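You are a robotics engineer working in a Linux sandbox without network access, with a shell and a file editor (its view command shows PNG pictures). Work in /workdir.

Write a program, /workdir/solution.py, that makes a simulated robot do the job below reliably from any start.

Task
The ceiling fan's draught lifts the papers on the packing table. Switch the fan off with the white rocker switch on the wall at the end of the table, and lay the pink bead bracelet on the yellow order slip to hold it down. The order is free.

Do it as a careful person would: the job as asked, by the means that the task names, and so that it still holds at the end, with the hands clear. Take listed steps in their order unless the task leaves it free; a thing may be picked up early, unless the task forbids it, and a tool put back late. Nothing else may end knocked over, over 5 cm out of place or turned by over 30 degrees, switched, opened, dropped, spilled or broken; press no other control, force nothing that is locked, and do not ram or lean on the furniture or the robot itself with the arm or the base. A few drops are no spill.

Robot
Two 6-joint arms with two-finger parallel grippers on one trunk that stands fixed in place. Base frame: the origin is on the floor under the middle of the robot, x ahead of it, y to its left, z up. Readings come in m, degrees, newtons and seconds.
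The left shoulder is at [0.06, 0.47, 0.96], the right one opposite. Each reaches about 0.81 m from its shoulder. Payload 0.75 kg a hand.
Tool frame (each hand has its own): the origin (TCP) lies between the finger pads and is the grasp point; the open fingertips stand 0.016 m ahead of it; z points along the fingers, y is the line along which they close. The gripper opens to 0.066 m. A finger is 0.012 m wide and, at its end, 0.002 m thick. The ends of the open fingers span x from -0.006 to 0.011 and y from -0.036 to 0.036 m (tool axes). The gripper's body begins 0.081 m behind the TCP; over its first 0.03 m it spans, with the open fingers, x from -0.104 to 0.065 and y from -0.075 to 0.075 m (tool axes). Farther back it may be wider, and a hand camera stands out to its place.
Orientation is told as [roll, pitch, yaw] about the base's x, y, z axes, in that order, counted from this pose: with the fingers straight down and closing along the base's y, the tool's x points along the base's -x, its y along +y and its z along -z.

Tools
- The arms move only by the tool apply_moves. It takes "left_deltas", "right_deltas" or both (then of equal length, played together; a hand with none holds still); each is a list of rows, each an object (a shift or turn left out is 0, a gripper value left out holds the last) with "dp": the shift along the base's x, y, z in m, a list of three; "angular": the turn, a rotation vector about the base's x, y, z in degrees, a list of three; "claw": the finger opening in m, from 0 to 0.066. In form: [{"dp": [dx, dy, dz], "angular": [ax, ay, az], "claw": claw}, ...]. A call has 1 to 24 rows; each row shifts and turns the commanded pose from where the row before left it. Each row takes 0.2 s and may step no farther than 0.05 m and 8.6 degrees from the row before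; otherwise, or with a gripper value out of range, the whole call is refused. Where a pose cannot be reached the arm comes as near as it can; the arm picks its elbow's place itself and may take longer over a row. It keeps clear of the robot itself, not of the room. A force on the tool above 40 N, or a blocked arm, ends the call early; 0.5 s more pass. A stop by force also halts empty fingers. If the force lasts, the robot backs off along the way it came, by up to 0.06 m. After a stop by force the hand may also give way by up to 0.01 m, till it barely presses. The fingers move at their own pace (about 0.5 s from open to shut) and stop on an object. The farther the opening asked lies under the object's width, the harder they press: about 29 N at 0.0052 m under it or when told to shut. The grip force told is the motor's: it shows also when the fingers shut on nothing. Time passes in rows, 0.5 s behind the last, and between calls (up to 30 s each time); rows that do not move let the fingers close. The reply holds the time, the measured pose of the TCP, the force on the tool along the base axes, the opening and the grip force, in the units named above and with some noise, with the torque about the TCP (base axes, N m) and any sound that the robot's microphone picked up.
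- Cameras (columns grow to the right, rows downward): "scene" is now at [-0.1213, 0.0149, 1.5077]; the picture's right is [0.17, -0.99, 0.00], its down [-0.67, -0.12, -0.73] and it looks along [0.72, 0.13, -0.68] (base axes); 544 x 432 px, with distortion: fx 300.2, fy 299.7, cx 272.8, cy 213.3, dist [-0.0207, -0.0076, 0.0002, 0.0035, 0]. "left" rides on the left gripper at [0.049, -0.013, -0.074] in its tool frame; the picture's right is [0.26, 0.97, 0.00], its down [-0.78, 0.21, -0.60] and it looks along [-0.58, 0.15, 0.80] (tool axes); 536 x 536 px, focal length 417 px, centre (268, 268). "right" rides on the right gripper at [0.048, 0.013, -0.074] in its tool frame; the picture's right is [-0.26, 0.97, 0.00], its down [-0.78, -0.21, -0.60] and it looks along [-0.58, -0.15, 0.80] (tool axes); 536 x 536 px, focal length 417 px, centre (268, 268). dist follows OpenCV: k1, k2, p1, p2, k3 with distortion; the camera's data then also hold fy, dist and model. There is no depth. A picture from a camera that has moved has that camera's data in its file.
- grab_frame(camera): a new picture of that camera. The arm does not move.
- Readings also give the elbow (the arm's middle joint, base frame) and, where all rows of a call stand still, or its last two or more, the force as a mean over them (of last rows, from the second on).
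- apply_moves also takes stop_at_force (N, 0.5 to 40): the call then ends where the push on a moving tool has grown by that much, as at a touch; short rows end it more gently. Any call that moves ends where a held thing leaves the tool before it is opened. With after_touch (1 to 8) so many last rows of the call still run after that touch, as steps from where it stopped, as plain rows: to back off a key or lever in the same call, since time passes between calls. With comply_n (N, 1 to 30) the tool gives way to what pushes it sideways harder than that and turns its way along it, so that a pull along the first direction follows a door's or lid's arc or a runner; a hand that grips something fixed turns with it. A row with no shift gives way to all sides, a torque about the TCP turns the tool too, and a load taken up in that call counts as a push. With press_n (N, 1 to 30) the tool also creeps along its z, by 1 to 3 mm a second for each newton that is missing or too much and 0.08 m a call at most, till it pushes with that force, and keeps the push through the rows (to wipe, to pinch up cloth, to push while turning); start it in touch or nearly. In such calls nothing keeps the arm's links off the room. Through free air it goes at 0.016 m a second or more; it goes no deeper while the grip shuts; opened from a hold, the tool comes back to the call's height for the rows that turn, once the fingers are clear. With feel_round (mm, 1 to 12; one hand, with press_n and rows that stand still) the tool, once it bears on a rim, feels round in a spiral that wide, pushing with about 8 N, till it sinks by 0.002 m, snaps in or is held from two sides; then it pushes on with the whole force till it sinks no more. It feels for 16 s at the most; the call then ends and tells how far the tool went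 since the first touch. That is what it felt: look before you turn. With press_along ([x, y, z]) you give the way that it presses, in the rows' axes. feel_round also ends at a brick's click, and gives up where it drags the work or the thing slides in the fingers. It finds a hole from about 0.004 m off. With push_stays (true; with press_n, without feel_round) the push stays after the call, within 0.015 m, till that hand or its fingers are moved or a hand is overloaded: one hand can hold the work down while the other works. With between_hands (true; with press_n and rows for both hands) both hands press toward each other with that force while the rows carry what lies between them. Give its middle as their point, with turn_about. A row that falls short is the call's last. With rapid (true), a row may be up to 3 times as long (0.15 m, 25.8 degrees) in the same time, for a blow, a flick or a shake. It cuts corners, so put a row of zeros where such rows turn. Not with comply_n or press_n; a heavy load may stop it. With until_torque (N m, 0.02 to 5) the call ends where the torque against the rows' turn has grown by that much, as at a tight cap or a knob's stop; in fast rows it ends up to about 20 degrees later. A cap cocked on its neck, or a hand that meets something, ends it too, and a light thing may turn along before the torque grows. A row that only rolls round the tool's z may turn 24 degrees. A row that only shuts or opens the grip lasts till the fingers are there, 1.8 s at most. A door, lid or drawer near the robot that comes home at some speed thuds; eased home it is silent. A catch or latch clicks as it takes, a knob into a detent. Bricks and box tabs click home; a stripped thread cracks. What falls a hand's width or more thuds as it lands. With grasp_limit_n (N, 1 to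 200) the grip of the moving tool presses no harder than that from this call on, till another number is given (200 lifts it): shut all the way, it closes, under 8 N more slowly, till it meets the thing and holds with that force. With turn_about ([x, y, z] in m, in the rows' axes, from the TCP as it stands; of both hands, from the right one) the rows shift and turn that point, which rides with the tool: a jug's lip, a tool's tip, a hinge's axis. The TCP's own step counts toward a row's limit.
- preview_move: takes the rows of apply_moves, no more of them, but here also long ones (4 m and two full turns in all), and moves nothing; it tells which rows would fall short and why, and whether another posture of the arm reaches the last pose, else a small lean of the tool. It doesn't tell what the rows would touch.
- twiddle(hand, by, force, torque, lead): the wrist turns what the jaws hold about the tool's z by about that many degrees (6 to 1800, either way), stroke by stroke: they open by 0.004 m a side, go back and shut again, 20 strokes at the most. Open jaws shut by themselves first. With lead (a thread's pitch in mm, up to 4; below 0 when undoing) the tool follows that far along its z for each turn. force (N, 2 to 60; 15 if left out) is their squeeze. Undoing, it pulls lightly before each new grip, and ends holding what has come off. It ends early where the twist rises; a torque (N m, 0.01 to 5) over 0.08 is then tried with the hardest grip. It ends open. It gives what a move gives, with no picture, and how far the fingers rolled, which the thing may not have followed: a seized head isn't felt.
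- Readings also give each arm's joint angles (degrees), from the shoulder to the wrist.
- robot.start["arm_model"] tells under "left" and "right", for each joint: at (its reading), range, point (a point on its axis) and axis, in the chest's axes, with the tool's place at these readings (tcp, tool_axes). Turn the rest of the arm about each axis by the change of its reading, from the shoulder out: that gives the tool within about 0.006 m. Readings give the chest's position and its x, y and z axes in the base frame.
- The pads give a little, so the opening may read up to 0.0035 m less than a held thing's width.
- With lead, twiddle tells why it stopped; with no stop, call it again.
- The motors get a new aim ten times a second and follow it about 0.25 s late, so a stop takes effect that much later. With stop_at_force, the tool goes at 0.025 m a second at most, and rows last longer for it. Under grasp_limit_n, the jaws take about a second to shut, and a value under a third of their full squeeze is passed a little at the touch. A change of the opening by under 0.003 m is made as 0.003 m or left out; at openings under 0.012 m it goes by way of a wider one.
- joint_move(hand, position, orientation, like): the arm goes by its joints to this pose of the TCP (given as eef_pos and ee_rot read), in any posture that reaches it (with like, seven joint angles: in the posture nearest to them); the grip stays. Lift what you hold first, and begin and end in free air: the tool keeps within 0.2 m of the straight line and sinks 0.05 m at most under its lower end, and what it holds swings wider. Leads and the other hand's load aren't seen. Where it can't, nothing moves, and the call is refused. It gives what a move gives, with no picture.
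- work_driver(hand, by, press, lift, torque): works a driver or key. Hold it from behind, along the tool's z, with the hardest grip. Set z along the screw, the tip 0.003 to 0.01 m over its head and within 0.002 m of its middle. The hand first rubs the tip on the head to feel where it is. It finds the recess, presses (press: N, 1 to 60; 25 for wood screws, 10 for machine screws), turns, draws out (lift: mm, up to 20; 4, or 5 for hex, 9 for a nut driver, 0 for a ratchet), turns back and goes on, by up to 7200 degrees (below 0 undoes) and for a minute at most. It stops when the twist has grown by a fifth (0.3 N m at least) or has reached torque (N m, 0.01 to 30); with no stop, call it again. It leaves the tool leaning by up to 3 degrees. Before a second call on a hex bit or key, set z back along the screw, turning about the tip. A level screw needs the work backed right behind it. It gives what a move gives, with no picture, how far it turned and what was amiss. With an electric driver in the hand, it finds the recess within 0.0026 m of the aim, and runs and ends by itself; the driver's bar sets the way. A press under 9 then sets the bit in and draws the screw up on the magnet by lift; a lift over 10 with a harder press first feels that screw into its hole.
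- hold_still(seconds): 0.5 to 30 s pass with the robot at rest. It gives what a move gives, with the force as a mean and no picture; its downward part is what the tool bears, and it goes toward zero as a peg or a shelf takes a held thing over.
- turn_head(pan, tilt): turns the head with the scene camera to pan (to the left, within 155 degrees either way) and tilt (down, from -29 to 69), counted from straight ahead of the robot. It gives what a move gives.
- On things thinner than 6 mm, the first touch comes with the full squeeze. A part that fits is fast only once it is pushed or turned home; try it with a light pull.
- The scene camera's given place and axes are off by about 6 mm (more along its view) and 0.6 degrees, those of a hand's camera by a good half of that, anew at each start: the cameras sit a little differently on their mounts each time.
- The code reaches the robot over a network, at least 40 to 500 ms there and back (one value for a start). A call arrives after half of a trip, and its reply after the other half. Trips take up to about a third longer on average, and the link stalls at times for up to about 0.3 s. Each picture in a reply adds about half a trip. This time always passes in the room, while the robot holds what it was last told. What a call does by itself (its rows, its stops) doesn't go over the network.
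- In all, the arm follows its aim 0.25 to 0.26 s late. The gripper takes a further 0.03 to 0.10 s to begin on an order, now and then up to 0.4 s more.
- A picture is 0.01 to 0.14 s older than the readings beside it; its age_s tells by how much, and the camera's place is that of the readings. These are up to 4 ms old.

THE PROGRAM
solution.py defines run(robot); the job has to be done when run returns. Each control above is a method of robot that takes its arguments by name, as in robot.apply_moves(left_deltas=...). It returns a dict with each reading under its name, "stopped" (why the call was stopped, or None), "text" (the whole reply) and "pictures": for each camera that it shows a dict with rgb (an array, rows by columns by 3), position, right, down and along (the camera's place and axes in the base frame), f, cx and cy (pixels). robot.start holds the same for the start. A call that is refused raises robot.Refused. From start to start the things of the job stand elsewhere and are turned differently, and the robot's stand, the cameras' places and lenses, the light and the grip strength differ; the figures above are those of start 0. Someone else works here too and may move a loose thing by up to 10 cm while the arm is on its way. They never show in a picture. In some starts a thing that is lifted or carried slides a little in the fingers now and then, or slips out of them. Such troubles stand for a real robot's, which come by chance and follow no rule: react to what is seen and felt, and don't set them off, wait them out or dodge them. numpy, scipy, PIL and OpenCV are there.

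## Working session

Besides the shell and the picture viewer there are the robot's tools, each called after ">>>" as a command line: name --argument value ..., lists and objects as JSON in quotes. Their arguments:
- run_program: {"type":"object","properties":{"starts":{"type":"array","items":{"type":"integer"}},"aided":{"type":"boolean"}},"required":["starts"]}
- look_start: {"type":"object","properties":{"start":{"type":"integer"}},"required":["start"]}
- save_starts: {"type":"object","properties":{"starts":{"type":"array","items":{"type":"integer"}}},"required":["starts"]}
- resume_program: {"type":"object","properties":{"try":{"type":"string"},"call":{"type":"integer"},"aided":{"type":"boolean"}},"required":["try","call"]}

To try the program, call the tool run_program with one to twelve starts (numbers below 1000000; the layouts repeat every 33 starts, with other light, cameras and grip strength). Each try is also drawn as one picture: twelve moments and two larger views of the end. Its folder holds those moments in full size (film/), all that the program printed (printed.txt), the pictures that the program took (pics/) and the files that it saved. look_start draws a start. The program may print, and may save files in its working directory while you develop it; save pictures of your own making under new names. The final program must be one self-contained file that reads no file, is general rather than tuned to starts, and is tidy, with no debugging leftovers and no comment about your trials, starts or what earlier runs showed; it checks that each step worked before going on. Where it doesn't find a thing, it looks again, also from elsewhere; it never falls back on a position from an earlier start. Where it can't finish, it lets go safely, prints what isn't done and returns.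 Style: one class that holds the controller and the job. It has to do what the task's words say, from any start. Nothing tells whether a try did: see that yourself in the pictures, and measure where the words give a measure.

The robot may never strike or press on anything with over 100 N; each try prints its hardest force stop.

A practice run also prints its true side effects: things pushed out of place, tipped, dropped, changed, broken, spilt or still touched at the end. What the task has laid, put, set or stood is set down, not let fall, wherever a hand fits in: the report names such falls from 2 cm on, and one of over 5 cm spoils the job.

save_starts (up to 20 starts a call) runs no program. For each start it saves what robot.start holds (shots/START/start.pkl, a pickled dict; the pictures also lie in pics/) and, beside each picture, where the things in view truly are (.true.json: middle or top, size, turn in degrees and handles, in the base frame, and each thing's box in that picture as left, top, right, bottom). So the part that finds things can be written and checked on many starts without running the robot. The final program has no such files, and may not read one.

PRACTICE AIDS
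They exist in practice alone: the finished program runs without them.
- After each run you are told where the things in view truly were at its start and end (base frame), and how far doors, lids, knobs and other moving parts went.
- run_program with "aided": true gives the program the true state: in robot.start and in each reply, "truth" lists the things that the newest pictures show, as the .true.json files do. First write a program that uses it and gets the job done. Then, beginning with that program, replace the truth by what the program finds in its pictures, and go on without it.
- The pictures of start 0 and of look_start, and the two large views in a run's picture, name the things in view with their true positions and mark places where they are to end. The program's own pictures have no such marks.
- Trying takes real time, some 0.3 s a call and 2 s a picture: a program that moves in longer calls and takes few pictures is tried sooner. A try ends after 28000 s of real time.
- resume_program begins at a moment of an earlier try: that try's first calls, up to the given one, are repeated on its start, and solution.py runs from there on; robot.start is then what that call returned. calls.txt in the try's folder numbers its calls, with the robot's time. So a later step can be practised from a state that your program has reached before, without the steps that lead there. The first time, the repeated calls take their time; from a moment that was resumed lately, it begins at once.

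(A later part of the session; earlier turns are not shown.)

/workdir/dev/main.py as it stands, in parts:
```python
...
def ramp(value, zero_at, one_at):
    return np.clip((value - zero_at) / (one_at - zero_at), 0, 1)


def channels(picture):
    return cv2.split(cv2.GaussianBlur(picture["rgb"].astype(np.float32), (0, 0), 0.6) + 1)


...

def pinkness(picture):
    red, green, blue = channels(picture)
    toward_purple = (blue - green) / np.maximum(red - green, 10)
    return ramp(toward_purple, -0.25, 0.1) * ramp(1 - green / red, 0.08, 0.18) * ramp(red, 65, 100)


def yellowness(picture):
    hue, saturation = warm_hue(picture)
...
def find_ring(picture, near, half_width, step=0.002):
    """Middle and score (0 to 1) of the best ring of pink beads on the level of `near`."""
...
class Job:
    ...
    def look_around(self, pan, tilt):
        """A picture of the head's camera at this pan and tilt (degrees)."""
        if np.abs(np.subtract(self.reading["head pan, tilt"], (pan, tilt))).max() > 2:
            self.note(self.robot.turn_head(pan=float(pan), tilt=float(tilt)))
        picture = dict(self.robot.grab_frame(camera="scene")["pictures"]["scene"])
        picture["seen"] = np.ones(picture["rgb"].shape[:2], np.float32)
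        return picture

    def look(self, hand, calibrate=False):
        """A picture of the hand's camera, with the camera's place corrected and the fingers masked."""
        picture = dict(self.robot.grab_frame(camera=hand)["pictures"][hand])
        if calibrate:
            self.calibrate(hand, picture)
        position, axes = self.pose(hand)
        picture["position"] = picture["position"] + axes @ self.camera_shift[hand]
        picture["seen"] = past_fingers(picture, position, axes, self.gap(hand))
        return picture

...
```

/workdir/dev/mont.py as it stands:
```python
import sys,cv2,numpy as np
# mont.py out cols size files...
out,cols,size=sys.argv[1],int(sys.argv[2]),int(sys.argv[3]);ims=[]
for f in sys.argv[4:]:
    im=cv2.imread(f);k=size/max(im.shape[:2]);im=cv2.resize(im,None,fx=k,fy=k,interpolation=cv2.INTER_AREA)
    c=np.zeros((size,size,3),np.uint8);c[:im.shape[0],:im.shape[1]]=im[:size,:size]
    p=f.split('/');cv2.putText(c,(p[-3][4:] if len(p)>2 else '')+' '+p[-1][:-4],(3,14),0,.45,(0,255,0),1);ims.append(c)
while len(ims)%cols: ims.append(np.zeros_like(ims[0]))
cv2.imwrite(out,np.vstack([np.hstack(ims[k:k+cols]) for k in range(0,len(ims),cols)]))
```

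```bash
cd /workdir; sed -n 338,550p dev/main.py
```

```text
def plan_route(ring, slip, clutter):
    """Two corners, relative to the ring, of a short way to the slip that stays over bare table."""
    line = (slip - ring) * [1, 1, 0]
    left = heading(bearing(line) + np.pi / 2)

    def cost(corners):
        stops = ring + np.array([np.zeros(3), *corners, line])
        crowding = [ramp(clearance(np.linspace(a, b, 8), clutter), 0.06, 0.0).mean() for a, b in zip(stops, stops[1:])]
        return np.linalg.norm(np.diff(stops, axis=0), axis=1) @ (1 + 12 * np.array(crowding))

    return min(([first * line + offset * left, second * line + offset * left]
                for offset in np.linspace(-0.14, 0.14, 15)
                for first, second in ((0.3, 0.7), (0.05, 0.6), (0.45, 0.9), (0.05, 0.9))), key=cost)


# ---------------------------------------------------------------- the switch and the fan

def room_bearing(picture):
    """Bearing, up to a quarter turn, that most level edges of the room share."""
    grey = cv2.cvtColor(picture["rgb"], cv2.COLOR_RGB2GRAY)
    lines = cv2.createLineSegmentDetector().detect(grey)[0][:, 0]
    normals = np.cross(rays(picture, lines[:, :2]), rays(picture, lines[:, 2:]))
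    length, normals = np.linalg.norm(normals, axis=1), unit(normals)
    on_robot = sample(cv2.erode(grey, np.ones((7, 7))), (lines[:, :2] + lines[:, 2:]) / 2) < 70
    use = (length > 0.04) & (np.abs(normals[:, 2]) > 0.06) & ~on_robot
    angles = np.radians(np.arange(0, 180, 0.5))
    votes = np.exp(-(heading(angles) @ normals[use].T / 0.015) ** 2) @ length[use]
    return angles[votes.reshape(2, -1).sum(axis=0).argmax()]


def wall_axes(angle):
    """Axes across, into and up a wall that is faced along this bearing."""
    return turned((angle - np.pi / 2) * UP)


def fine_detail(image, seen):
    def smooth(sigma):
        return cv2.GaussianBlur(image * seen, (0, 0), sigma) / (cv2.GaussianBlur(seen, (0, 0), sigma) + 1e-6)

    return (smooth(0.7) - smooth(3.0)) * seen


def switch_marks(step, with_screws):
    """Front views of the thin shadows round plate and rocker and of each screw, dark from afar."""
    x, y = np.meshgrid(*(step * np.arange(-n, n + 1) for n in ((PLATE_SIZE / 2 + 0.018) / step).astype(int)))
    outsides = [np.maximum(np.abs(x) - width / 2, np.abs(y) - height / 2) for width, height in (PLATE_SIZE, ROCKER_SIZE)]
    marks = [sum(ramp(out, -step / 2, step / 2) * np.exp(-np.maximum(out, 0) / 0.004) for out in outsides)]
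    if with_screws:
        marks += [ramp(np.hypot(x, y - side * SCREW_SPACING / 2), 0.0045, 0.002) for side in (-1, 1)]
    marks = [fine_detail(-mark.astype(np.float32), np.ones(mark.shape, np.float32)) for mark in marks]
    return [mark / np.linalg.norm(mark) for mark in marks]


def find_switch(picture, wall, distances, with_screws, step=0.002):
    """Middle and score (0 to 1) of the switch on a wall at one of these distances from the camera."""
    grey = cv2.GaussianBlur(log_grey(picture), (0, 0), 0.4 * step * picture["f"] / min(distances))
    marks = switch_marks(step, with_screws)
    window, eye = np.ones_like(marks[0]), picture["position"]

    def match(middle, half_width):
        flat = level_grid(np.zeros(3), half_width, step)
        grid = middle + flat[..., :1] * wall[:, 0] + flat[..., 1:2] * UP
        pixels = project(picture, grid)
        detail = fine_detail(sample(grey, pixels), (sample(picture["seen"], pixels) > 0.99).astype(np.float32))
        energy = cv2.matchTemplate(detail ** 2 + 0.002 ** 2, window, cv2.TM_CCORR)
        fits = np.maximum([cv2.matchTemplate(detail, mark, cv2.TM_CCORR) for mark in marks], 0)
        score = fits.prod(axis=0) ** (1 / len(marks)) * np.sqrt(len(marks) / energy)
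        row, col = peak(score)
        return grid[row + window.shape[0] // 2, col + window.shape[1] // 2], score[row, col]

    rough, _ = max((match(eye + d * wall[:, 1], 0.1 + 0.9 * d) for d in distances), key=lambda found: found[1])
    return max((match(eye + (rough - eye) * scale, 0.1) for scale in np.arange(0.94, 1.065, 0.01)),
               key=lambda found: found[1])


def fit_switch(picture, middle, axes, firmness):
    """Middle of the rocker's face, axes and seen share of the switch that is close to this pose."""
    edges = []
    for (width, height), depth in ((ROCKER_SIZE, 0), (PLATE_SIZE, ROCKER_RISE)):
        across, up = np.array([width / 2, 0, 0]), UP * height / 2
        for side, along in ((across, up), (-across, up), (up, across), (-up, across)):
            edges += [(side + share * along + [0, depth, 0], unit(along), unit(side))
                      for share in np.linspace(-0.85, 0.85, 14)]
    points, tangents, outward = np.swapaxes(edges, 0, 1)

    def outline(centre, turn):
        return centre + points @ turn.T, tangents @ turn.T, outward @ turn.T

    return fit_outline(picture, log_grey(picture), outline, middle, axes, (0.008, 0.004, 0.002), 0.02, firmness)


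def find_fan(picture):
    """Rows and columns of the widest wooden thing that hangs free under the ceiling, or None."""
    hue, saturation = warm_hue(picture)
    labels, _ = ndimage.label(ndimage.binary_dilation((saturation > 0.42) & (hue > 0.1), iterations=4))
    height, width = labels.shape
    best, widest = None, 0.15 * picture["f"]
    for rows, cols in ndimage.find_objects(labels):
        overhead = rays(picture, [[(cols.start + cols.stop) / 2, rows.stop]])[0, 2] > 0.12
        free = rows.start > 0 and cols.start > 0 and rows.stop < height and cols.stop < width
        if overhead and free and cols.stop - cols.start > widest:
            best, widest = (rows, cols), cols.stop - cols.start
    return best


def dimming(before, after, box):
    """How much darker (log) the most dimmed spot in the box has got than the picture as a whole."""
    change = cv2.GaussianBlur(log_grey(before) - log_grey(after), (0, 0), 2)
    return (change[box] - np.median(change)).max()


# ---------------------------------------------------------------- the robot at its job

class Job:
    """The controller of both arms and the two steps of the job."""

    def __init__(self, robot):
        self.robot = robot
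        self.reading = robot.start
        self.clicks = 0
        hands = ("left", "right")
        self.chain = {hand: arm_chain(robot.start, hand) for hand in hands}
        self.shoulder = {hand: self.chain[hand]["point"][1] for hand in hands}
        self.home = {hand: self.tip(hand) for hand in hands}
        self.goal = dict(self.home)  # where the fingertips are meant to be
        self.attitude = {hand: np.zeros(2) for hand in hands}  # yaw and pitch that they are meant to have
        self.joints = {hand: self.chain[hand]["at"] for hand in hands}  # joint angles for goal and attitude
        self.command = {hand: self.pose(hand) for hand in hands}  # the pose that the motors were told
        self.lag = {hand: JOINT_LAG.copy() for hand in hands}
        self.rising = {hand: np.ones(7, int) for hand in hands}  # which way each joint last turned
        self.camera_shift = {hand: np.zeros(3) for hand in hands}
        self.camera_line = {}  # from the hand's camera through its fingertips, in tool axes
        for hand in hands:
            eye = robot.start["pictures"][hand]["position"]
            self.camera_line[hand] = unit(self.tip(hand) - eye) @ self.pose(hand)[1]

    # ------------------------------------------------------------ readings

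    def note(self, reply):
        self.reading = reply
        self.clicks += sum(line.count("click") for line in reply["text"].splitlines() if line.startswith("heard"))

    def pose(self, hand):
        turn = Rotation.from_euler("xyz", self.reading[f"{hand}_ee_rot"], degrees=True)
        return np.array(self.reading[f"{hand}_eef_pos"]), turn.as_matrix() @ FINGERS_DOWN

    def tip(self, hand):
        position, axes = self.pose(hand)
        return position + axes @ TIP

    def gap(self, hand):
        return self.reading[f"{hand}_finger_gap"]

    def holds_bead(self, hand):
        return 0.007 < self.gap(hand) < 0.024 and self.reading[f"{hand}_grip_force"] > 3

    # ------------------------------------------------------------ moving

    def row_toward(self, hand, position, axes):
        """The longest allowed row from the commanded pose toward this one."""
        at, at_axes = self.command[hand]
        shift, turn = limited(position - at, 0.049), limited(turn_between(at_axes, axes), np.radians(8.4))
        self.command[hand] = at + shift, turned(turn) @ at_axes
        return {"dp": shift.tolist(), "angular": np.degrees(turn).tolist()}

    def rows_to(self, hand, tip, attitude, step):
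        """Rows that take the fingertips straight to `tip`, each joint led by the lag that it will have."""
        chain, start, start_attitude = self.chain[hand], self.goal[hand], self.attitude[hand]
        count = 1 + int(max(np.linalg.norm(tip - start) / step, np.linalg.norm(attitude - start_attitude) / 0.12))
        rows = []
        for share in np.arange(1, count + 1) / count:
            axes = tool_axes(start_attitude + share * (attitude - start_attitude))
            joints = arm_joints(chain, start + share * (tip - start) - axes @ TIP, axes, self.joints[hand])
            change, self.joints[hand] = joints - self.joints[hand], joints
            self.rising[hand] = np.where(np.abs(change) > 0.001, change > 0, self.rising[hand])
            position, axes, _ = arm_pose(chain, joints - np.choose(self.rising[hand], self.lag[hand]))
            rows.append(self.row_toward(hand, position, axes))
        self.goal[hand], self.attitude[hand] = tip, attitude
        return rows + [self.row_toward(hand, position, axes)]

    def learn_lag(self, hand, was_rising):
        """Correct the lags by what the joints missed: after a reversal only for the new direction."""
        miss = arm_joints(self.chain[hand], *self.pose(hand), self.joints[hand]) - self.joints[hand]
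        for way in (0, 1):
            affected = (self.rising[hand] == way) | (self.rising[hand] == was_rising)
            self.lag[hand][way] += 0.7 * miss * affected
        self.lag[hand] = np.clip(self.lag[hand], JOINT_LAG - 0.06, JOINT_LAG + 0.06)

    def restart_from_reading(self, hand):
        """After a stop the robot takes the measured pose as its command."""
        position, axes = self.command[hand] = self.pose(hand)
        yaw = self.attitude[hand][0] + wrapped(bearing(axes[:, 1]) - np.pi / 2 - self.attitude[hand][0])
        self.attitude[hand] = np.array([yaw, np.arctan2(axes[2, 0], -axes[2, 2])])
        self.goal[hand] = self.tip(hand)
        self.joints[hand] = arm_joints(self.chain[hand], position, axes, np.radians(self.reading[f"{hand}_joint angles"]))

    def move(self, hand, tip, attitude=None, claw=None, step=0.03, wait=0, touching=False):
        """Take the fingertips straight to `tip`, then rest for `wait` rows. False if the move was stopped."""
        was_rising = self.rising[hand]
        attitude = self.attitude[hand] if attitude is None else np.array(attitude, float)
        rows = self.rows_to(hand, tip, attitude, step) + [{}] * wait
        if claw is not None:
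            rows[0]["claw"] = claw
        for first in range(0, len(rows), 24):
            self.note(self.robot.apply_moves(**{f"{hand}_deltas": rows[first:first + 24]}))
            if self.reading["stopped"]:
                self.restart_from_reading(hand)
                return False
        if not touching:
            self.learn_lag(hand, was_rising)
        return True

    def shift(self, hand, offset, **options):
```

```bash
cd /workdir; cat > dev/t8.py <<'E'
import sys,os,pickle,json,time; sys.path.insert(0,'dev')
import main
from main import *
np.set_printoptions(precision=2,suppress=True,linewidth=200)
D=[]
for s in sorted(map(int,os.listdir('shots'))):
    d=pickle.load(open(f'shots/{s}/start.pkl','rb'));p=d['pictures']['scene']
    T={x['name']:x for x in json.load(open(f'shots/{s}/pics/000_scene.true.json'))['things']}
    D.append((s,p,T))
def mk(lo,hi):
    def f(picture):
        red, green, blue = channels(picture)
        t = (blue - green) / np.maximum(red - green, 10)
        return ramp(t, lo, hi) * ramp(1 - green / red, 0.08, 0.18) * ramp(red, 65, 100)
    return f
def old(picture):
    red, green, blue = channels(picture)
    return ramp(blue/green,0.7,1.0)* ramp(1 - green / red, 0.08, 0.18) * ramp(red, 65, 100)
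for name,f in [('old',old),('-.25,.1',mk(-.25,.1)),('-.4,0',mk(-.4,0)),('-.4,-.1',mk(-.4,-.1)),('-.35,-.15',mk(-.35,-.15)),('-.5,-.1',mk(-.5,-.1))]:
    main.pinkness=f;o=[]
    for s,p,T in D:
        p['seen']=np.ones(p['rgb'].shape[:2],np.float32)
        c,sc=find_ring(p,np.array([.55,-.1,.756]),.42)
        x0,y0,x1,y1=T['bead bracelet']['box'];p['seen'][y0-2:y1+3,x0-2:x1+3]=0
        fa=find_ring(p,np.array([.55,-.1,.756]),.42)[1]
        o.append([np.linalg.norm((c-T['bead bracelet']['centre'])[:2])*1000,sc,fa,sc-fa])
    o=np.array(o);print(name,o.mean(0),o.min(0),o.max(0))
E
python3 dev/t8.py
```

```text
old [9.46 0.84 0.28 0.55] [1.   0.61 0.21 0.35] [23.77  0.95  0.34  0.71]
-.25,.1 [18.99  0.51  0.26  0.25] [1.   0.23 0.19 0.  ] [580.8    0.86   0.33   0.6 ]
-.4,0 [9.42 0.71 0.27 0.45] [1.   0.49 0.21 0.23] [21.93  0.88  0.31  0.66]
-.4,-.1 [9.37 0.8  0.28 0.52] [1.   0.65 0.21 0.37] [21.93  0.92  0.33  0.68]
-.35,-.15 [9.36 0.87 0.3  0.58] [1.   0.75 0.22 0.46] [21.93  0.95  0.35  0.69]
-.5,-.1 [9.42 0.63 0.22 0.41] [1.   0.51 0.16 0.28] [21.93  0.77  0.27  0.57]
```

```bash
cd /workdir; python3 - <<'E'
s=open('dev/main.py').read()
s=s.replace('''def pinkness(picture):
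    red, green, blue = channels(picture)
    toward_purple = (blue - green) / np.maximum(red - green, 10)
    return ramp(toward_purple, -0.25, 0.1) * ramp(1 - green / red, 0.08, 0.18) * ramp(red, 65, 100)
''','''def pinkness(picture):
    """From afar the beads' colour blends with the wood; close up it has to be told from glare."""
    red, green, blue = channels(picture)
    toward_purple = (blue - green) / np.maximum(red - green, 10)
    bounds = (-0.25, 0.1) if picture["close"] else (-0.35, -0.15)
    return ramp(toward_purple, *bounds) * ramp(1 - green / red, 0.08, 0.18) * ramp(red, 65, 100)
''')
s=s.replace('dict(self.robot.grab_frame(camera="scene")["pictures"]["scene"])','dict(self.robot.grab_frame(camera="scene")["pictures"]["scene"], close=False)')
s=s.replace('dict(self.robot.grab_frame(camera=hand)["pictures"][hand])','dict(self.robot.grab_frame(camera=hand)["pictures"][hand], close=True)')
open('dev/main.py','w').write(s)
E
cat dev/main.py dev/spy.py > solution.py
```

```text
(no output)
```

>>> run_program --starts '[1]' --aided true

```text
start 1: the program ran to its end; ended at 82 s after 56 calls; force stops 0; side effects: none; picture: runs/008_start1/film.png
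truly, at the start (base frame, m): fan wall switch middle [0.701, 0.348, 1.2], slid to -0.0 (shut 0.0, open 0.002); bead bracelet middle [0.462, -0.107, 0.756], turned 141.0 degrees; order slip middle [0.654, -0.237, 0.75], turned -45.0 degrees; hall door middle [0.333, 0.759, 0.999], turned to 0.0 degrees (shut 0.0, open 100.0)
truly, at the end (base frame, m): fan wall switch middle [0.701, 0.348, 1.2], slid to -0.0 (shut 0.0, open 0.002); bead bracelet middle [0.65, -0.237, 0.757], turned 88.0 degrees; order slip middle [0.654, -0.237, 0.75], turned -45.0 degrees; hall door middle [0.333, 0.759, 0.999], turned to 0.0 degrees (shut 0.0, open 100.0)
truly, parts that move: fan wall switch slides from 0 (shut) to 2 (open) mm: -0 at the start, -0 to 1 on the way, -0 at the end; hall door turns from 0 (shut) to 100 (open) degrees: 0 at the start, 0 to 0 on the way, 0 at the end; eyelet press lever turns from 0 (shut) to 50 (open) degrees: -0 at the start, -0 to -0 on the way, -0 at the end; eyelet press ram slides from 0 (shut) to 55 (open) mm: -0 at the start, -0 to -0 on the way, -0 at the end; bracelet drawer slides from 0 (shut) to 392 (open) mm: 0 at the start, 0 to 0 on the way, 0 at the end; seal embosser handle turns from 0 (shut) to 18 (open) degrees: -0 at the start, -0 to -0 on the way, -0 at the end
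Fmax 34 picks 1 | !!heard: click DIMMING 0.405 The fan is off. Not done: the bracelet is not on the slip.
```

```bash
cd /workdir; cat runs/008_start1/trace.txt; ls runs/008_start1/pics
```

```text
   pic 0 scene
FIND_SWITCH ([ 698.7  361.4 1190.9] 0.580)
   pic 1 scene
FIND_FAN (slice(193, 226, None) slice(300, 351, None))
   l 9.8 [ 589.3  278.3 1118.2] err [-4.7  0.6 -5.4] F16 g 0.0659 0.1 -0.0
   pic 2 left
FIND_SWITCH ([ 699.8  361.8 1197.5] 0.666)
FIT_SWITCH ([ 697.4  358.8 1196.7] up[0.7 1.7]yaw-42 1.000)
   l 12.3 [ 662.2  324.  1195.9] err [-0.1  0.9 -0.8] F21 g 0.0 19.2 -0.0
   pic 3 left
FIT_SWITCH ([ 699.7  355.1 1196.8] up[0.6 1.7]yaw-42 0.482)
   l 13.9 [ 687.7  342.6 1197.1] err [0.6 0.4 0.3] F23 g 0.0 19.7 -0.0
   pic 4 left
FIT_SWITCH ([ 700.8  354.7 1197.1] up[0.4 1.5]yaw-42 0.393)
   l 15.7 [ 701.5  353.2 1197.1] err [ 2.1 -0.1 -0. ] F24 g 0.0 19.7 -0.0
   l 16.8 [ 702.4  353.5 1197.5] err [ 1.6 -1.3  0.4] F17 g 0.0 18.8 0.0004
   l 17.9 [ 703.2  353.5 1197.5] err [ 1.  -2.7  0.4] F25 g 0.0 19.6 0.001 !!heard: click
   l 19.6 [ 667.5  318.8 1188.8] err [ 1.8 -0.2 -8.3] F26 g 0.0 19.4 -0.0
   pic 5 scene
DIMMING 0.405
   l 21.6 [ 579.6  267.9 1196.5] err [-0.  -0.4 -0.7] F21 g 0.0 19.7 -0.0
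   l 25.2 [ 296.7  468.7 1144.2] err [-1.  -0.9  3.3] F4 g 0.0659 0.0 -0.0
   pic 6 right
   pic 7 scene
FIND_RING ([454. -92. 756.] 0.868)
FIND_SLIP ([ 643. -220.  750.] 2.374 0.865)
PLAN_GRIP (2.758 1 0.244)
PLAN_ROUTE ([ 23.1 -88.1  -0. ] [  98.7 -139.3   -0. ])
   r 33.9 [ 438.2 -162.4  936.2] err [-36.1 -66.3  40.2] F18 g 0.0659 0.1 ([0.462, -0.107, 0.756], 0, 141.0)
   r 35.8 [470.1 -97.9 892.6] err [-4.3 -1.8 -3.4] F21 g 0.0659 0.0 ([0.462, -0.107, 0.756], 0, 141.0)
   r 37.1 [473.3 -96.4 835.9] err [-1.  -0.3 -0.1] F8 g 0.0659 0.0 ([0.462, -0.107, 0.756], 0, 141.0)
   pic 8 right
FIND_RING ([ 458. -102.  756.] 0.860)
FIT_RING ([ 457.9 -103.3  754.8] up[ 1.9 -1.9]yaw51 0.976)
   r 39.5 [ 473.7 -131.7  784.2] err [ 0.2 -1.6  0.5] F6 g 0.034 0.0 ([0.462, -0.107, 0.756], 0, 141.0)
   pic 9 right
FIND_RING ([ 459.9 -105.3  754.8] 0.638)
FIT_RING ([ 460.2 -105.5  755.9] up[ 2.3 -2.9]yaw50 0.643)
   r 41.1 [ 475.1 -132.7  766.8] err [-0.5 -0.3  1.7] F7 g 0.034 0.1 ([0.462, -0.107, 0.756], 0, 141.0)
   pic 10 right
FIND_RING ([ 460.2 -105.5  755.9] 0.656)
FIT_RING ([ 460.7 -106.2  756.6] up[ 2.3 -2.4]yaw50 0.548)
   r 42.8 [ 475.4 -133.3  752.3] err [-0.7 -0.2  4.3] F13 g 0.0338 0.0 ([0.462, -0.107, 0.756], 0, 141.0)
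   r 44.6 [ 473.3 -129.5  752. ] err [-2.8  3.5  4. ] F19 g 0.0158 24.5 ([0.457, -0.101, 0.756], 0, 143.0)
PICK_UP [ 460.7 -106.2  756.6]
   r 46.1 [ 469.3 -133.7  773. ] err [-4.  -4.2 -4. ] F10 g 0.0158 24.6 ([0.454, -0.105, 0.777], 2, 142.0)
   r 48.0 [ 486.5 -220.3  780.5] err [-1.2  0.1  3.5] F21 g 0.0109 25.5 ([0.491, -0.187, 0.78], 13, 99.0)
   r 49.9 [ 553.9 -273.3  769.1] err [-5.4 -1.3 -7.9] F20 g 0.0109 25.2 ([0.563, -0.241, 0.768], 12, 90.0)
   r 51.8 [ 647.4 -262.7  772.4] err [-1.3 -2.1 -4.7] F32 g 0.0109 25.2 ([0.658, -0.232, 0.772], 13, 87.0)
   pic 11 right
FIND_RING ([ 654.5 -234.2  776.7] 0.428)
FIT_RING ([ 657.7 -230.5  767.7] up[-13.5  -5.1]yaw-4 0.292)
FIND_SLIP ([ 651.7 -234.2  750.6] 2.339 0.351)
   r 53.4 [ 642.  -266.4  775. ] err [ 0.5  0.  -2. ] F34 g 0.0109 25.1 ([0.653, -0.235, 0.774], 13, 87.0)
   pic 12 right
FIND_RING ([ 652.4 -234.2  770.5] 0.450)
FIT_RING ([ 652.6 -233.6  768.5] up[-14.7  -8.3]yaw-4 0.321)
FIND_SLIP ([ 651.7 -236.2  750.6] 2.374 0.328)
CARRY True
   r 55.1 [ 643.  -267.1  762.8] err [ 1.5 -0.6  0.7] F12 g 0.0109 24.8 ([0.653, -0.236, 0.764], 10, 88.0)
   r 56.2 [ 643.2 -267.2  762.2] err [ 1.7 -0.8  3.1] F10 g 0.0111 25.5 ([0.653, -0.236, 0.763], 10, 88.0)
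   r 57.3 [ 639.9 -268.3  762. ] err [-1.6 -1.8 -0.2] F16 g 0.0111 25.1 ([0.65, -0.237, 0.763], 9, 88.0)
SET_DOWN None
   r 59.0 [ 638.9 -269.2  761.7] err [-2.6 -2.7 -0.4] F23 g 0.034 0.0 ([0.65, -0.237, 0.757], 0, 88.0)
   r 61.7 [ 642.7 -268.3  890.3] err [ 1.2 -1.8  0.3] F10 g 0.034 0.0 ([0.65, -0.237, 0.757], 0, 88.0)
   r 64.2 [ 560.9 -467.6  959. ] err [0.9 2.3 9. ] F21 g 0.0659 0.0 ([0.65, -0.237, 0.757], 0, 88.0)
   pic 13 scene
FIND_RING ([ 908. -460.  756.] 0.340)
FIND_SLIP ([ 643. -220.  750.] 2.339 0.287)
   r 70.3 [ 298.2 -470.6 1148.2] err [ 0.9 -0.9  7.6] F16 g 0.0659 0.1 ([0.65, -0.237, 0.757], 0, 88.0)
   r 71.2 [ 297.6 -470.2 1148.4] err [ 0.3 -0.6  7.8] F14 g 0.0659 0.1 ([0.65, -0.237, 0.757], 0, 88.0)
   pic 14 scene
FIND_RING ([ 904. -462.  756.] 0.318)
FIND_SLIP ([ 637. -220.  750.] 2.339 0.318)
   r 74.3 [ 293.3 -470.2 1147.7] err [-4.  -0.5  7.1] F8 g 0.0659 0.2 ([0.65, -0.237, 0.757], 0, 88.0)
   pic 15 scene
FIND_RING ([ 914. -462.  756.] 0.290)
FIND_SLIP ([ 649. -220.  750.] 2.339 0.281)
   r 77.6 [ 294.4 -470.  1144.1] err [-2.8 -0.3  3.4] F2 g 0.0659 0.1 ([0.65, -0.237, 0.757], 0, 88.0)
   pic 16 scene
FIND_RING ([ 912. -462.  756.] 0.330)
FIND_SLIP ([ 643. -220.  750.] 2.374 0.291)
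   r 80.8 [ 295.2 -469.9 1141.8] err [-2.1 -0.2  1.2] F8 g 0.0659 0.0 ([0.65, -0.237, 0.757], 0, 88.0)
   r 81.8 [ 297.1 -470.1 1139.4] err [-0.2 -0.4 -1.2] F4 g 0.0659 0.0 ([0.65, -0.237, 0.757], 0, 88.0)
The fan is off.
Not done: the bracelet is not on the slip.
000_left.json
000_left.png
000_right.json
000_right.png
000_scene.json
000_scene.png
002_scene.json
002_scene.png
004_scene.json
004_scene.png
006_left.json
006_left.png
009_left.json
009_left.png
011_left.json
011_left.png
017_scene.json
017_scene.png
021_right.json
021_right.png
023_scene.json
023_scene.png
028_right.json
028_right.png
031_right.json
031_right.png
033_right.json
033_right.png
042_right.json
042_right.png
044_right.json
044_right.png
053_scene.json
053_scene.png
058_scene.json
058_scene.png
061_scene.json
061_scene.png
064_scene.json
064_scene.png
```

View /workdir/runs/008_start1/film.png

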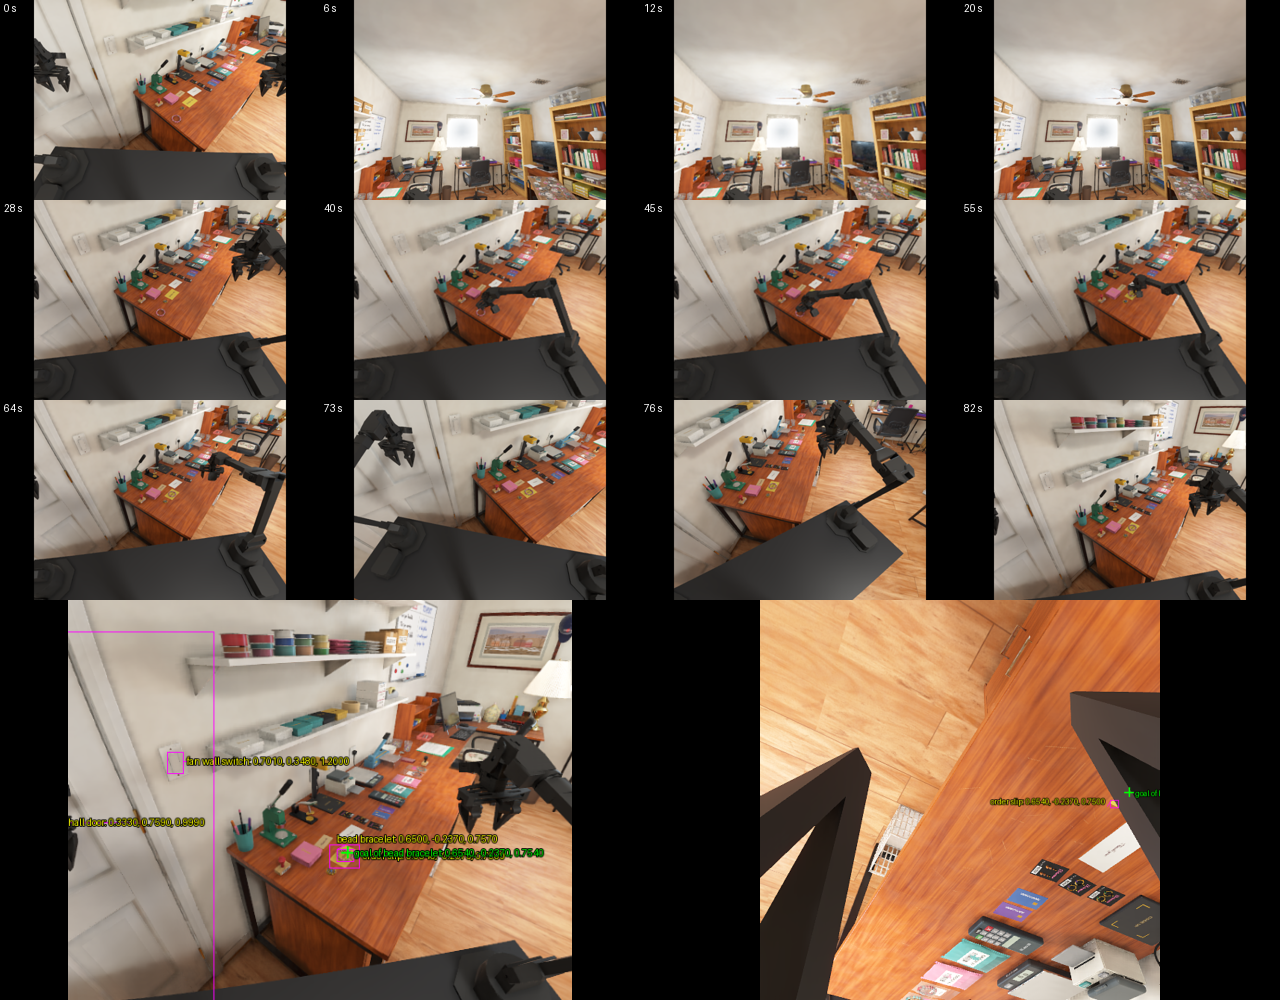

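```bash
cd /workdir; P=runs/008_start1/pics; python3 - <<'E'
import cv2
im=cv2.imread('/workdir/runs/008_start1/pics/053_scene.png');cv2.imwrite('/workdir/dev/c1.png',cv2.resize(im[180:260,255:335],None,fx=6,fy=6,interpolation=cv2.INTER_CUBIC))
E
python3 dev/mont.py dev/m.png 3 480 $P/028_right.png $P/031_right.png $P/033_right.png $P/042_right.png $P/044_right.png dev/c1.png
```

```text
(no output)
```

View /workdir/dev/m.png

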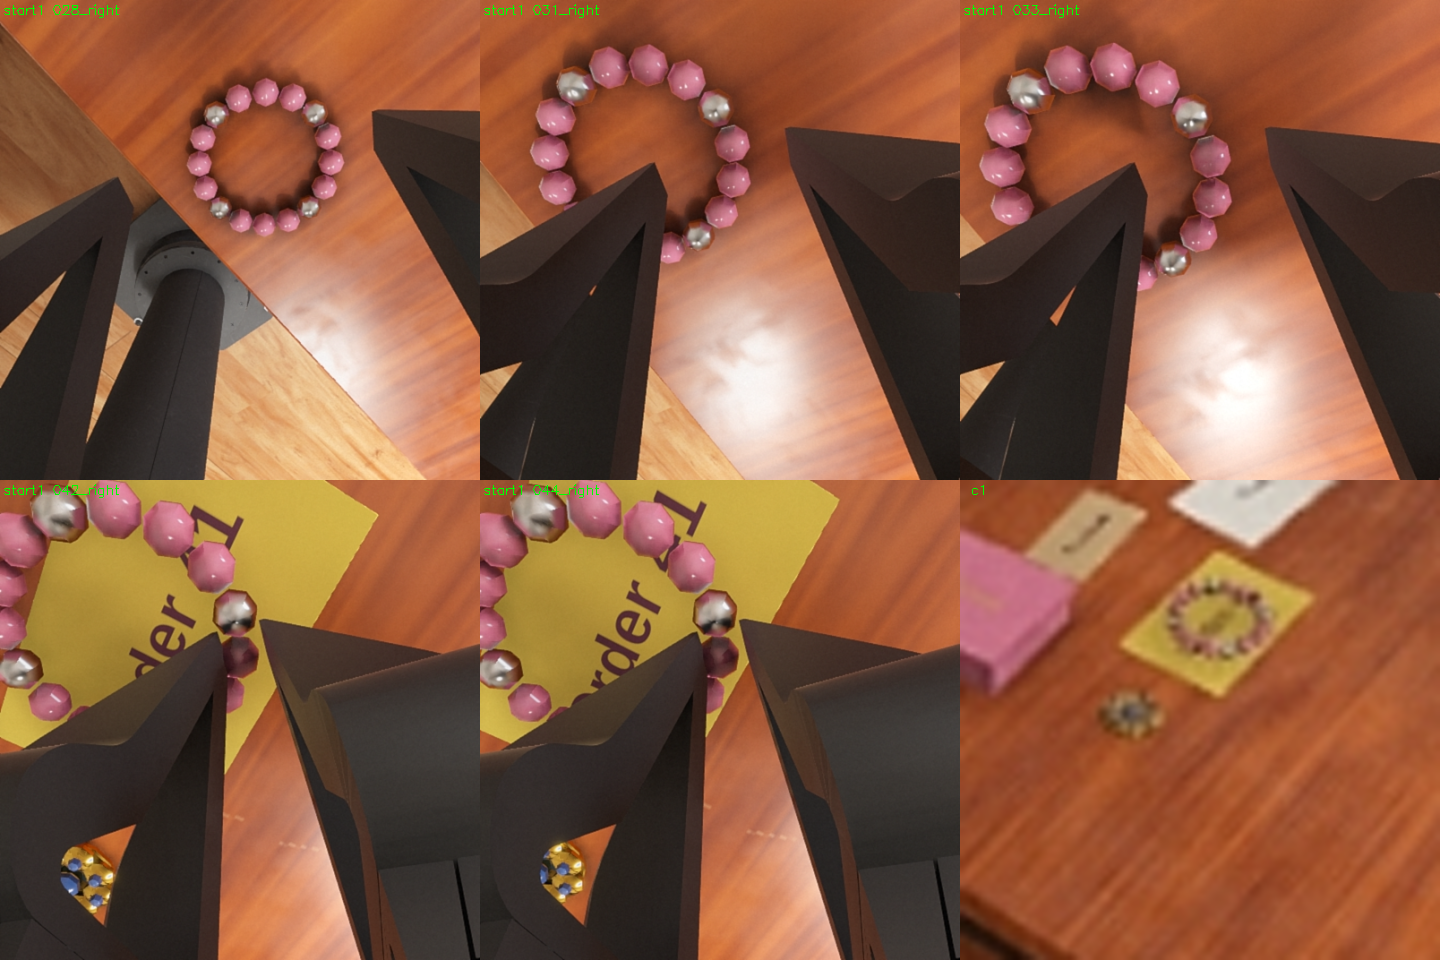

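```bash
cd /workdir; ls runs/007_start1/pics/*right.png runs/006_start1/pics/*right.png; tail -30 runs/007_start1/printed.txt | cut -c1-220
```

```text
runs/006_start1/pics/000_right.png
runs/006_start1/pics/053_right.png
runs/006_start1/pics/055_right.png
runs/006_start1/pics/057_right.png
runs/006_start1/pics/059_right.png
runs/006_start1/pics/068_right.png
runs/006_start1/pics/070_right.png
runs/006_start1/pics/072_right.png
runs/006_start1/pics/075_right.png
runs/006_start1/pics/079_right.png
runs/006_start1/pics/084_right.png
runs/007_start1/pics/000_right.png
up10       52.8 z 1.1 lag [-2.9 -3.3 -8.9] qc [29.1 86. ] dq [-0.2  1.  -0.4  0.5  1.2 -0.7] [-6.4, -7.1, -1.9] 
up10       53.7 z 2.1 lag [ -4.9  -5.7 -17.9] qc [28.3 85.3] dq [-0.2  1.8 -0.1  0.4  1.3 -0.5] [-5.8, -5.2, -6.1] 
up10       54.6 z 5.2 lag [ -5.6  -6.7 -24.8] qc [27.5 84.5] dq [-0.2  2.6 -0.1  0.4  1.2 -0.4] [-1.0, -0.6, -9.8] 
up10       55.5 z 14.7 lag [ -5.4  -6.6 -25.3] qc [26.8 83.6] dq [-0.2  2.7 -0.   0.4  1.2 -0.3] [-0.4, -0.8, -9.8] 
up10       56.4 z 25.1 lag [ -4.5  -5.3 -24.9] qc [26.1 82.7] dq [-0.2  2.8 -0.4  0.3  1.4 -0.2] [0.0, -1.7, -10.3] 
up10       57.3 z 35.2 lag [ -4.4  -5.1 -24.8] qc [25.5 81.7] dq [-0.2  2.8 -0.4  0.4  1.5 -0.5] [-1.3, -1.6, -9.7] 
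up10       58.2 z 45.1 lag [ -3.7  -4.2 -24.9] qc [25.  80.6] dq [-0.2  2.9 -0.6  0.4  1.5 -0.4] [-0.9, -1.1, -9.6] 
dn10       59.1 z 45.9 lag [ -1.1  -1.5 -14.1] qc [25.5 81.7] dq [-0.2  2.4 -1.7  0.6  2.2 -0.7] [13.6, 12.3, 0.8] 
dn10       60.1 z 39.5 lag [ -1.8  -2.2 -10.5] qc [26.1 82.7] dq [-0.2  1.8 -1.3  0.6  2.1 -0.7] [11.3, 9.6, 2.1] 
dn10       61.0 z 34.9 lag [-1.7 -1.3 -5.1] qc [26.8 83.6] dq [-0.2  1.1 -1.2  0.6  2.  -0.8] [8.6, 6.7, 4.0] 
dn10       61.9 z 31.4 lag [-0.8 -0.9  1.4] qc [27.5 84.5] dq [-0.2  0.4 -1.3  0.6  2.  -0.8] [4.6, 3.6, 6.7] 
dn10       62.8 z 23.5 lag [-0.3 -0.3  3.5] qc [28.3 85.3] dq [-0.2  0.2 -1.3  0.6  2.1 -0.9] [2.9, 1.6, 6.5] 
dn10       63.7 z 13.4 lag [-1.1 -0.9  3.4] qc [29.1 86. ] dq [-0.2  0.  -1.1  0.6  2.  -0.9] [2.4, 2.5, 5.9] 
dn10       64.6 z 3.1 lag [-0.3 -0.3  3.1] qc [29.9 86.6] dq [-0.2  0.2 -1.2  0.7  2.  -1. ] [3.2, 2.0, 6.5] 
out        65.5 z -1.7 lag [-3.7 -3.2 -1.7] qc [30.6 85.4] dq [-0.2  0.1 -0.2  0.6  1.5 -0.8] [-13.3, -12.8, 0.4] 
out        66.4 z -1.6 lag [-3.7 -3.4 -1.6] qc [31.3 84.2] dq [-0.1  0.1 -0.1  0.6  1.4 -0.6] [-14.1, -13.5, 0.0] 
out        67.3 z -2.4 lag [-4.1 -3.3 -2.4] qc [32.  82.9] dq [-0.1  0.1  0.1  0.5  1.3 -0.6] [-14.8, -13.6, 1.2] 
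out        68.2 z -1.8 lag [-4.1 -3.5 -1.8] qc [32.7 81.6] dq [-0.1 -0.   0.1  0.4  1.3 -0.4] [-14.9, -13.8, -0.3] 
in         69.1 z -1.9 lag [-1.2 -0.9 -1.9] qc [32.  82.9] dq [-0.1  0.7 -1.2  0.5  2.  -0.6] [5.8, 5.8, 2.6] 
in         70.2 z -8.5 lag [-2.2 -1.8 -8.5] qc [31.3 84.2] dq [-0.1  1.5 -1.3  0.6  2.  -0.7] [9.5, 9.2, 1.9] 
in         71.1 z -15.4 lag [ -3.5  -3.1 -15.4] qc [30.6 85.4] dq [-0.2  2.2 -1.2  0.6  2.  -0.9] [13.8, 12.7, -2.7] 
in         72.0 z -19.7 lag [ -4.1  -3.9 -19.7] qc [29.9 86.6] dq [-0.2  2.7 -1.2  0.7  1.9 -0.9] [16.8, 15.6, -5.3] 
left       72.9 z -20.0 lag [ -4.3  -4.8 -20. ] qc [29.9 86.6] dq [-0.2  2.6 -1.   0.7  1.9 -0.9] [16.4, 15.5, -5.2] 
left       73.8 z -20.0 lag [ -4.1  -5.1 -20. ] qc [30.  86.5] dq [-0.2  2.5 -0.9  0.8  1.8 -0.9] [13.0, 11.6, -5.0] 
left       74.7 z -20.0 lag [ -3.8  -5.1 -20. ] qc [30.  86.4] dq [-0.2  2.5 -0.8  0.8  1.6 -1. ] [7.7, 5.8, -6.9] 
left       75.6 z -19.9 lag [ -3.7  -5.2 -19.9] qc [30.1 86.3] dq [-0.2  2.4 -0.7  0.8  1.5 -0.9] [10.2, 10.0, -5.8] 
right      76.5 z -19.9 lag [ -6.1  -2.4 -19.9] qc [30.  86.4] dq [ 0.2  2.5 -0.8  0.6  1.6 -0.4] [5.5, 7.0, -6.7] 
right      77.4 z -19.9 lag [ -5.7  -3.1 -19.9] qc [30.  86.5] dq [ 0.2  2.5 -0.9  0.6  1.8 -0.4] [10.0, 12.0, -5.7] 
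right      78.3 z -19.9 lag [ -5.5  -3.5 -19.9] qc [29.9 86.6] dq [ 0.   2.6 -1.   0.5  1.9 -0.5] [10.7, 12.2, -5.7] 
right      79.2 z -19.9 lag [ -5.6  -3.3 -19.9] qc [29.9 86.6] dq [ 0.   2.6 -1.   0.5  1.9 -0.5] [13.6, 13.5, -5.9] 
```

```bash
cd /workdir; P=runs/006_start1/pics; grep -n "0\.015[0-9]\|0\.01[01][0-9]" runs/006_start1/printed.txt | cut -c1-200 | head -20; python3 dev/mont.py dev/m.png 3 480 $P/068_right.png $P/070_right.png $P/072_right.png
```

```text
74:   apply r 68.7 tip [ 477.2 -130.7  752.2] lag [-2.5  3.6  6.1] F [-4.0, -1.6, 7.1] g 0.0158 25.4 ([0.461, -0.102, 0.756], 0)
76:   apply r 70.4 tip [ 469.8 -140.6  762.5] lag [ -9.8  -6.2 -23.6] F [4.2, 4.8, -9.3] g 0.0155 25.1 ([0.454, -0.112, 0.766], 2)
```

View /workdir/dev/m.png

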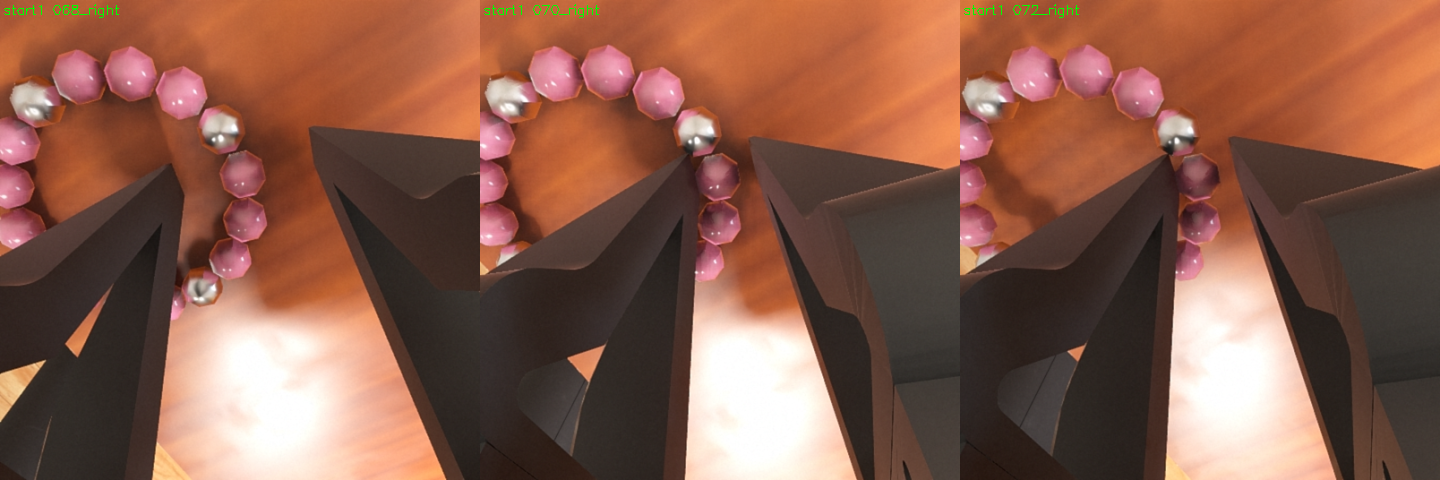

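```bash
cd /workdir; python3 - <<'E'
import pickle,json,numpy as np
d=pickle.load(open('shots/0/start.pkl','rb'));m=d['arm_model']['right']
for k in ('range','axis','point'):print(k,m[k])
for s in range(20):
    T={x['name']:x for x in json.load(open(f'shots/{s}/pics/000_scene.true.json'))['things']}
    b=np.array(T['bead bracelet']['centre']);sl=np.array(T['order slip']['centre'])
    print(s,(b-sl)[:2].round(3),'r ring %.3f slip %.3f left %.3f'%(np.hypot(b[0]-.06,b[1]+.47),np.hypot(sl[0]-.06,sl[1]+.47),np.hypot(b[0]-.06,b[1]-.47)),T['bead bracelet'].get('yaw'))
E
```

```text
range [[-175.0, 175.0], [-104.0, 70.0], [0.0, 0.0], [2.0, 178.0], [-175.0, 175.0], [-105.0, 126.0], [-175.0, 175.0]]
axis [[0.0, 0.0, 1.0], [0.0002, 1.0, 0.0], [0.0, 0.0, 0.0], [0.0002, 1.0, 0.0], [0.9491, -0.0002, 0.3151], [0.0008, 1.0, -0.0018], [-0.0078, -0.0018, -1.0]]
point [[0.06, -0.47, -0.048], [0.06, -0.47, 0.0], [0.06, -0.47, 0.0], [0.0168, -0.47, 0.3028], [0.2066, -0.47, 0.3658], [0.3015, -0.4701, 0.3973], [0.3007, -0.4702, 0.2926]]
0 [-0.223  0.11 ] r ring 0.556 slip 0.667 left 0.644 -98.0
1 [-0.192  0.13 ] r ring 0.542 slip 0.638 left 0.703 141.0
2 [-0.123  0.188] r ring 0.581 slip 0.573 left 0.655 -69.0
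3 [-0.218  0.109] r ring 0.559 slip 0.667 left 0.647 136.0
4 [-0.126  0.18 ] r ring 0.573 slip 0.573 left 0.660 160.0
5 [-0.215  0.125] r ring 0.521 slip 0.638 left 0.695 20.0
6 [-0.152  0.169] r ring 0.551 slip 0.557 left 0.605 -3.0
7 [-0.223  0.099] r ring 0.548 slip 0.667 left 0.653 -154.0
8 [-0.193  0.115] r ring 0.533 slip 0.605 left 0.617 -136.0
9 [-0.191  0.134] r ring 0.545 slip 0.638 left 0.701 164.0
10 [-0.175  0.142] r ring 0.562 slip 0.638 left 0.703 52.0
11 [-0.153  0.162] r ring 0.545 slip 0.557 left 0.610 -93.0
12 [-0.194  0.146] r ring 0.551 slip 0.638 left 0.689 97.0
13 [-0.125  0.214] r ring 0.649 slip 0.620 left 0.631 -8.0
14 [-0.183  0.091] r ring 0.523 slip 0.638 left 0.741 109.0
15 [-0.137  0.177] r ring 0.563 slip 0.573 left 0.656 -123.0
16 [-0.111  0.211] r ring 0.660 slip 0.605 left 0.592 37.0
17 [-0.187  0.165] r ring 0.521 slip 0.573 left 0.638 -135.0
18 [-0.143  0.132] r ring 0.527 slip 0.573 left 0.689 46.0
19 [-0.182  0.117] r ring 0.541 slip 0.638 left 0.720 170.0
```

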